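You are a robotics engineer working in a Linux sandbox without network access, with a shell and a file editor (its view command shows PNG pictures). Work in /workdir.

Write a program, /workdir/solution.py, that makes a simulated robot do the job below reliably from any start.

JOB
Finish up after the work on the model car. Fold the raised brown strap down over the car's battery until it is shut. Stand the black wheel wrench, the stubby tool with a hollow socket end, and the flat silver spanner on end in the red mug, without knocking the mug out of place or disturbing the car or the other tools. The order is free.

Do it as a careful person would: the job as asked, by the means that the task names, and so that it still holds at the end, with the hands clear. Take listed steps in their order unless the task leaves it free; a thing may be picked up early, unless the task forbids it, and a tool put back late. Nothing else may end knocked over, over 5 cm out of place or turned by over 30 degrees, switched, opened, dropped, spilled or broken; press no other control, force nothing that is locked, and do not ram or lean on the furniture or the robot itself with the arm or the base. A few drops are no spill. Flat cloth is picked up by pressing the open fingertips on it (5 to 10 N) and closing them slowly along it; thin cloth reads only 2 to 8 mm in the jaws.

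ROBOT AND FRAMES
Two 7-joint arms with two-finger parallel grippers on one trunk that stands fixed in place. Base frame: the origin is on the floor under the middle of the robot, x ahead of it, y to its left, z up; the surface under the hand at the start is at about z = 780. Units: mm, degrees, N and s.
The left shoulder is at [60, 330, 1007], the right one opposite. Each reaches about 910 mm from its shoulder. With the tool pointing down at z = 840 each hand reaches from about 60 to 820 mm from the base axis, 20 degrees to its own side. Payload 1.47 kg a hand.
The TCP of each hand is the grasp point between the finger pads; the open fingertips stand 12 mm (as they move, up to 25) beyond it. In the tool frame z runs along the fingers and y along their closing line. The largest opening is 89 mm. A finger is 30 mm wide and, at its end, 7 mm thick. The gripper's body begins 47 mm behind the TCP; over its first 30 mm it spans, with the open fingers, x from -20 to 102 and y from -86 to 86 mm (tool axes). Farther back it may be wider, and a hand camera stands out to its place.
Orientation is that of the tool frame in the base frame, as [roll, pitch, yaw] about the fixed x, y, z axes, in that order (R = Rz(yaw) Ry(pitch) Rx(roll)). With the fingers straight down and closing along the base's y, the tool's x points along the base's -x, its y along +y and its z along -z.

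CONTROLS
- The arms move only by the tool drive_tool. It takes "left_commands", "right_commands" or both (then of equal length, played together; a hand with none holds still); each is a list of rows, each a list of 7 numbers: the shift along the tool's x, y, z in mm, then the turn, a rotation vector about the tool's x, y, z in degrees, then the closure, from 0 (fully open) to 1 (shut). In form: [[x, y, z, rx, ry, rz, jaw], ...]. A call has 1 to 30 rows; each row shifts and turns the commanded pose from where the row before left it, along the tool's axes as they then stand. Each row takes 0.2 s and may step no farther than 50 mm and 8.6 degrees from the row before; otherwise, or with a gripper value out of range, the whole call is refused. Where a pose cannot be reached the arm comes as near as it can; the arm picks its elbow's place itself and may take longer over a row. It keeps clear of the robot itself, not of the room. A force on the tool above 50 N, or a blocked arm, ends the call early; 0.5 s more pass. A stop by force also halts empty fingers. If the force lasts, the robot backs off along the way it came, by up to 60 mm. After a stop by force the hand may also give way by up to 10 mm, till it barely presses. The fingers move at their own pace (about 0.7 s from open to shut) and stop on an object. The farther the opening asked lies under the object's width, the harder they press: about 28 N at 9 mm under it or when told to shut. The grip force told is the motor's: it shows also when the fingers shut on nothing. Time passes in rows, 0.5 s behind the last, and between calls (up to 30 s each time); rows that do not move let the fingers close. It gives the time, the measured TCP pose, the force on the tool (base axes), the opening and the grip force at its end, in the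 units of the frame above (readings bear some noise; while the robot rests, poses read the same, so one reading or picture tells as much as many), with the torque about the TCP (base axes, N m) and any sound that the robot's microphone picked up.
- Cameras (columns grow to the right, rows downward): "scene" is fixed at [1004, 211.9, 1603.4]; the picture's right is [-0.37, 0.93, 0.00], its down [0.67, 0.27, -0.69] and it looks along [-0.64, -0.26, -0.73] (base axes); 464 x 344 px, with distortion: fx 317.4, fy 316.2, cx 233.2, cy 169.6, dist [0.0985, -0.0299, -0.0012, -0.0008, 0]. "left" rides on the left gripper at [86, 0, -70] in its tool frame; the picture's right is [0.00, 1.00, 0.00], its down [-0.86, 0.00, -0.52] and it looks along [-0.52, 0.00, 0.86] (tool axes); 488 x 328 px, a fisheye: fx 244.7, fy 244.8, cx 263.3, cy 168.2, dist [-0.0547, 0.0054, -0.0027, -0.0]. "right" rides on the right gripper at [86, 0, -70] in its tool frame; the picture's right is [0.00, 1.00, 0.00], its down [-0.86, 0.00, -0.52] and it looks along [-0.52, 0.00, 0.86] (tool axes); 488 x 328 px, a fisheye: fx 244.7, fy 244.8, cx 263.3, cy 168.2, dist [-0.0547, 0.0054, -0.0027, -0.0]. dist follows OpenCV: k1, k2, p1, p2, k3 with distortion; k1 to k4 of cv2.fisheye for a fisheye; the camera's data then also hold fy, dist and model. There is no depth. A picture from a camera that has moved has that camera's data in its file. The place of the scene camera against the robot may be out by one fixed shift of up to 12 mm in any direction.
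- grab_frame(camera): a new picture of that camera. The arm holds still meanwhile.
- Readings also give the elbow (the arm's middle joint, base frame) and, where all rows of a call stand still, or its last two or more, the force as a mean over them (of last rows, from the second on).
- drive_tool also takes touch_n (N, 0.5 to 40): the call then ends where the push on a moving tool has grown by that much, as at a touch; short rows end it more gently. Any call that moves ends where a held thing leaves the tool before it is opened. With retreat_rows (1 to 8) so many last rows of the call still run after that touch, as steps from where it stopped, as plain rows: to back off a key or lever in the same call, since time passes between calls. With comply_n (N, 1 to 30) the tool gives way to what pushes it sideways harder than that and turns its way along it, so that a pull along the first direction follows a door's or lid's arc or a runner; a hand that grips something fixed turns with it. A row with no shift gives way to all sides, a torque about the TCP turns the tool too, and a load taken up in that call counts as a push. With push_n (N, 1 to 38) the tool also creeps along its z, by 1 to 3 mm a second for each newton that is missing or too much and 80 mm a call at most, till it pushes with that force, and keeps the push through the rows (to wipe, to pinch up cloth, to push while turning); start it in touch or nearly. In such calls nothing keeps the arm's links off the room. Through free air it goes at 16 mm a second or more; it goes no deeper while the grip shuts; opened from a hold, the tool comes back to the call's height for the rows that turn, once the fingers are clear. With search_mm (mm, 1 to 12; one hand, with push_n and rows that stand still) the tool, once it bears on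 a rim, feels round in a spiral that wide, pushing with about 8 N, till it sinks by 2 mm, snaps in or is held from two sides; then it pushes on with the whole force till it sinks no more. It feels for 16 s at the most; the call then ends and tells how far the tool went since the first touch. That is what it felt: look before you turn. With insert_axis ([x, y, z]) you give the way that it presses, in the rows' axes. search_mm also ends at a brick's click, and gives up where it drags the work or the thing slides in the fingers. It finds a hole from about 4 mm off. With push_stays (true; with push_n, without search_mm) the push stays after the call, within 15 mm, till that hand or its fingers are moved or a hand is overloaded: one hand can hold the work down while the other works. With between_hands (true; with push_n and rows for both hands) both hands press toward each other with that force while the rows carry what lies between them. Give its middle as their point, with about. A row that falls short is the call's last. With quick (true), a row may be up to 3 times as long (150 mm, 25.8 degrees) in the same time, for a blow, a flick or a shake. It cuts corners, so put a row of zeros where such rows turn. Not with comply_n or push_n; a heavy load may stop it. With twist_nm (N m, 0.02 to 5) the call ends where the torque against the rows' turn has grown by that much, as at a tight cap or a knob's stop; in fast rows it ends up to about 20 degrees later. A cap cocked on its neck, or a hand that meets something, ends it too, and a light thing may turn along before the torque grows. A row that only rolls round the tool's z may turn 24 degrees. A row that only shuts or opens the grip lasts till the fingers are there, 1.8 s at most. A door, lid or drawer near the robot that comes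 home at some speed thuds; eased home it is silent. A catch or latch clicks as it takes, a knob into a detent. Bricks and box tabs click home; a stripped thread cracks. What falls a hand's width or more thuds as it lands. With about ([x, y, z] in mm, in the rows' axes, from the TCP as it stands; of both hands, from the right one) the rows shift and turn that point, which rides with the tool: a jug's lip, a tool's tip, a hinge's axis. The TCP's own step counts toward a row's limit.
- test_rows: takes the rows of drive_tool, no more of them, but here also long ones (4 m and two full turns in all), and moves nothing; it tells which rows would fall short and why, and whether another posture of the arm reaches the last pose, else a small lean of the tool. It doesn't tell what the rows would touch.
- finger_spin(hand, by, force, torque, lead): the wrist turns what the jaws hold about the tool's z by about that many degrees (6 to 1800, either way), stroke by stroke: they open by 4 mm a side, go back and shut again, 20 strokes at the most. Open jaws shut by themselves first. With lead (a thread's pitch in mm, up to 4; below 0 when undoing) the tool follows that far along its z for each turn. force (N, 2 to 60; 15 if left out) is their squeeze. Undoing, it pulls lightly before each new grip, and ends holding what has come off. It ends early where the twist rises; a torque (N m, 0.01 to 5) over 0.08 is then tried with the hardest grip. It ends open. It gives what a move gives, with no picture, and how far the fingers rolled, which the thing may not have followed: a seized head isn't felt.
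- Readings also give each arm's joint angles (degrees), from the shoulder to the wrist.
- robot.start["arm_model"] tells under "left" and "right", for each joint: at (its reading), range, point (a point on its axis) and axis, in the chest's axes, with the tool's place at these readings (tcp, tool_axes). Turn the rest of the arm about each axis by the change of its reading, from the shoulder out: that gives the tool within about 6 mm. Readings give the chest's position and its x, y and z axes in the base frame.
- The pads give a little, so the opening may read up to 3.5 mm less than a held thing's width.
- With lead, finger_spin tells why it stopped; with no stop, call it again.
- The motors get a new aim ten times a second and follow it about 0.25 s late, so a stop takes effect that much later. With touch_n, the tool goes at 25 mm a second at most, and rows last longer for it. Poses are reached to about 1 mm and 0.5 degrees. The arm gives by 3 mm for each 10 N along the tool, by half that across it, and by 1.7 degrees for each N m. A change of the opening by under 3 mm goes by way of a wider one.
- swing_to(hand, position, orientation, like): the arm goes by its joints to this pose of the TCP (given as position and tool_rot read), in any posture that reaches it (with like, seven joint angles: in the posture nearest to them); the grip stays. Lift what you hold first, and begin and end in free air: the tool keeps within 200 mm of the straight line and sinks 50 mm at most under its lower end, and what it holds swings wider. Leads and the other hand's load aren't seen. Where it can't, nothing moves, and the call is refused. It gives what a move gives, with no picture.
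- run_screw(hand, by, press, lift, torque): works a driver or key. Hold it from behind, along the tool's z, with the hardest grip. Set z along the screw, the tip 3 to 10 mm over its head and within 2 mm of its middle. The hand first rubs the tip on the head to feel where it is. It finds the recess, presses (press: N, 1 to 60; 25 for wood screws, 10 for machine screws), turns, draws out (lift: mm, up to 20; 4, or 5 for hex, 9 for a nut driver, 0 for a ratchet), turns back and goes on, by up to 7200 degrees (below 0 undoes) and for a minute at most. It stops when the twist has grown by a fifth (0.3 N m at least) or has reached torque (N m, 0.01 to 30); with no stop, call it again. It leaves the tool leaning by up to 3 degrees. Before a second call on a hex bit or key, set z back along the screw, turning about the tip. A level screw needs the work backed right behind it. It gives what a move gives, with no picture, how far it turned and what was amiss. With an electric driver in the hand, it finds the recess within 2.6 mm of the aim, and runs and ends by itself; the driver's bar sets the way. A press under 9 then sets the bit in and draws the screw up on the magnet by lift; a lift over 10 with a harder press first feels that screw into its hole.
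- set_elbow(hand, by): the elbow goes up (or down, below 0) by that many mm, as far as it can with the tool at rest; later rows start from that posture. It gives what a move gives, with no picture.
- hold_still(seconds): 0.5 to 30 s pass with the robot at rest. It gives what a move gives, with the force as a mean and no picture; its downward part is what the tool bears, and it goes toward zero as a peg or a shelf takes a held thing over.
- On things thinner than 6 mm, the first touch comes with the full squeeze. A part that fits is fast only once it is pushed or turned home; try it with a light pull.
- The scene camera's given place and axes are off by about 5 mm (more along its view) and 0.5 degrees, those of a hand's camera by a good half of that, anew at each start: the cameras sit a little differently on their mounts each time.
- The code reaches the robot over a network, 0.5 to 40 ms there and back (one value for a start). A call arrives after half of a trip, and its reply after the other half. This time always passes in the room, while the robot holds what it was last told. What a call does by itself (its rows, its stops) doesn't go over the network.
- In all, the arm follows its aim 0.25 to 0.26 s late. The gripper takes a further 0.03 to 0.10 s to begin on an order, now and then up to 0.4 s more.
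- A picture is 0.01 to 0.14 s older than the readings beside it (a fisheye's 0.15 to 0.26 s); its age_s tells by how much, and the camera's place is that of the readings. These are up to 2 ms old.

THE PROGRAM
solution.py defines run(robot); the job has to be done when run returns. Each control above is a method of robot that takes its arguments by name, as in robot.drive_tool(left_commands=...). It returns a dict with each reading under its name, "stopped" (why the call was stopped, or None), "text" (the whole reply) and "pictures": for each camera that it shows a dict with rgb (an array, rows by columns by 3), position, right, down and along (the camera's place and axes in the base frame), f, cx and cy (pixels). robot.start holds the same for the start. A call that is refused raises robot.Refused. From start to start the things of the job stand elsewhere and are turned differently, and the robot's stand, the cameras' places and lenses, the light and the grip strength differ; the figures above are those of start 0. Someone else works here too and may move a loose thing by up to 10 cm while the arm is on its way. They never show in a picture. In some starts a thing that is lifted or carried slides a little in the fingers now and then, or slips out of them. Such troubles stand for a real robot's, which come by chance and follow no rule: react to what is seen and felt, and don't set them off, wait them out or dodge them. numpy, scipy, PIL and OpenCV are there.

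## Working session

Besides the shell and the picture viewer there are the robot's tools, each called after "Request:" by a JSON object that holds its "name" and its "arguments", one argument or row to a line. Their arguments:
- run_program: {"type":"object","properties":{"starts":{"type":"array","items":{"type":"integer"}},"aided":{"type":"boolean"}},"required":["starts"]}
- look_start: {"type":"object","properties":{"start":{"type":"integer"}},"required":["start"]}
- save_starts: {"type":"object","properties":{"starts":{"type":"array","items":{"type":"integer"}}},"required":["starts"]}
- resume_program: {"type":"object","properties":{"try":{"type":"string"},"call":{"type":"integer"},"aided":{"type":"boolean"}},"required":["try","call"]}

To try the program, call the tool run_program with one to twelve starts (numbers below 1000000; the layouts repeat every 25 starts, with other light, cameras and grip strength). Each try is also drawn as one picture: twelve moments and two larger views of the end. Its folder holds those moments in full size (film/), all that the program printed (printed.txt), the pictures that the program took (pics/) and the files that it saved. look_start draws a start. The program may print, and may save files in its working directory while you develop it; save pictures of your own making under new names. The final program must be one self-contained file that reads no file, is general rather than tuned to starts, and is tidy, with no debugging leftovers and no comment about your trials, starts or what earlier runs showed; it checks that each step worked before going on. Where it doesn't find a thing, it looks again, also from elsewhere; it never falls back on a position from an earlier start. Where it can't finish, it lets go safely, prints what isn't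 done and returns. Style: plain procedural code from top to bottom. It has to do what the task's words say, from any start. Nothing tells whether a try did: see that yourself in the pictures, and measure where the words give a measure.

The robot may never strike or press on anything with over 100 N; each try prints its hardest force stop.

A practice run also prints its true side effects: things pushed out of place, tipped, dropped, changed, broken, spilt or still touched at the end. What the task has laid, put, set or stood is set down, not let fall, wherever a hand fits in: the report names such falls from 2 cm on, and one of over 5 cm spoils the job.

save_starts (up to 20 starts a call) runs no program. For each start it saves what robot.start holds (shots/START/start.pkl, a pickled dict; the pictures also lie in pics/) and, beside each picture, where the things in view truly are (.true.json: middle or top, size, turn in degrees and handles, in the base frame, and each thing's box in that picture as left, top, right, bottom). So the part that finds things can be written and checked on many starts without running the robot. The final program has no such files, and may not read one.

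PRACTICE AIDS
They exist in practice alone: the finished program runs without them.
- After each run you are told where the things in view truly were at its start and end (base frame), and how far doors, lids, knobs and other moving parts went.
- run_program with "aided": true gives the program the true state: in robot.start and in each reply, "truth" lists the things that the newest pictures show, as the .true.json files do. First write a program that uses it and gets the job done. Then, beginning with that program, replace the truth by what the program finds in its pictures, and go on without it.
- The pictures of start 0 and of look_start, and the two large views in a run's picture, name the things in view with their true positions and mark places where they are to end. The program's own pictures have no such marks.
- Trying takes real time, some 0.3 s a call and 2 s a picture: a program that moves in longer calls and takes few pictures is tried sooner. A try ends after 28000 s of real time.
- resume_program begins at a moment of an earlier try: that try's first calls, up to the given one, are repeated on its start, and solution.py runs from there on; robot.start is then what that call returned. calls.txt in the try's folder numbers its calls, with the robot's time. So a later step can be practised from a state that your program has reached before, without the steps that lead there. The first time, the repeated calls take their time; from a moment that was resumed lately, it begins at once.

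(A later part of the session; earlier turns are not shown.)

View /tmp/m.png

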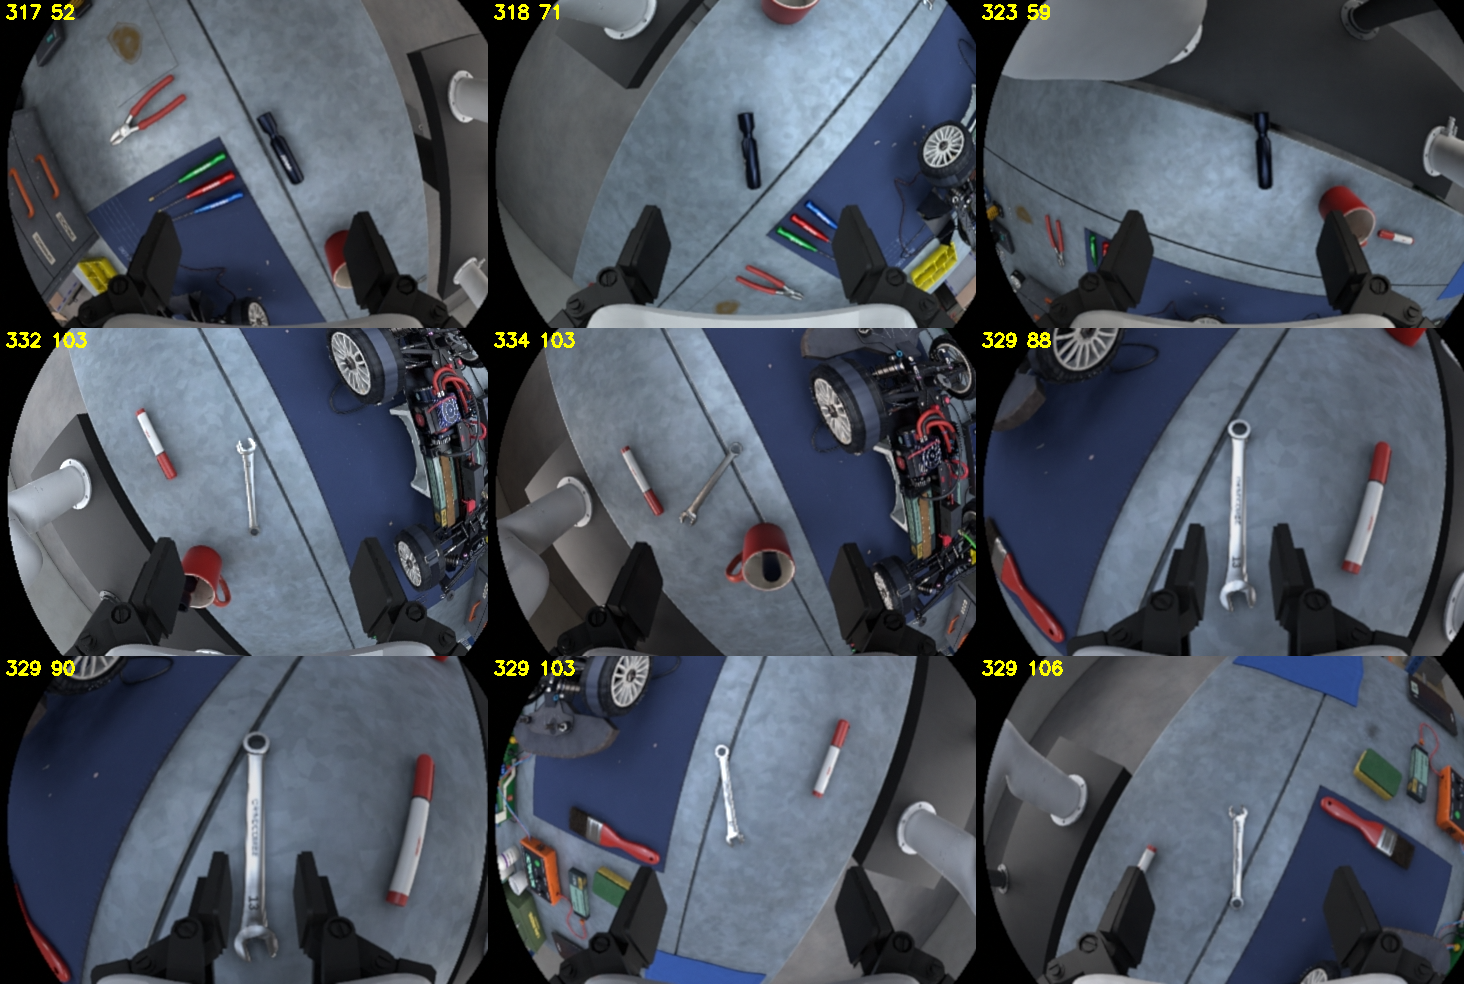

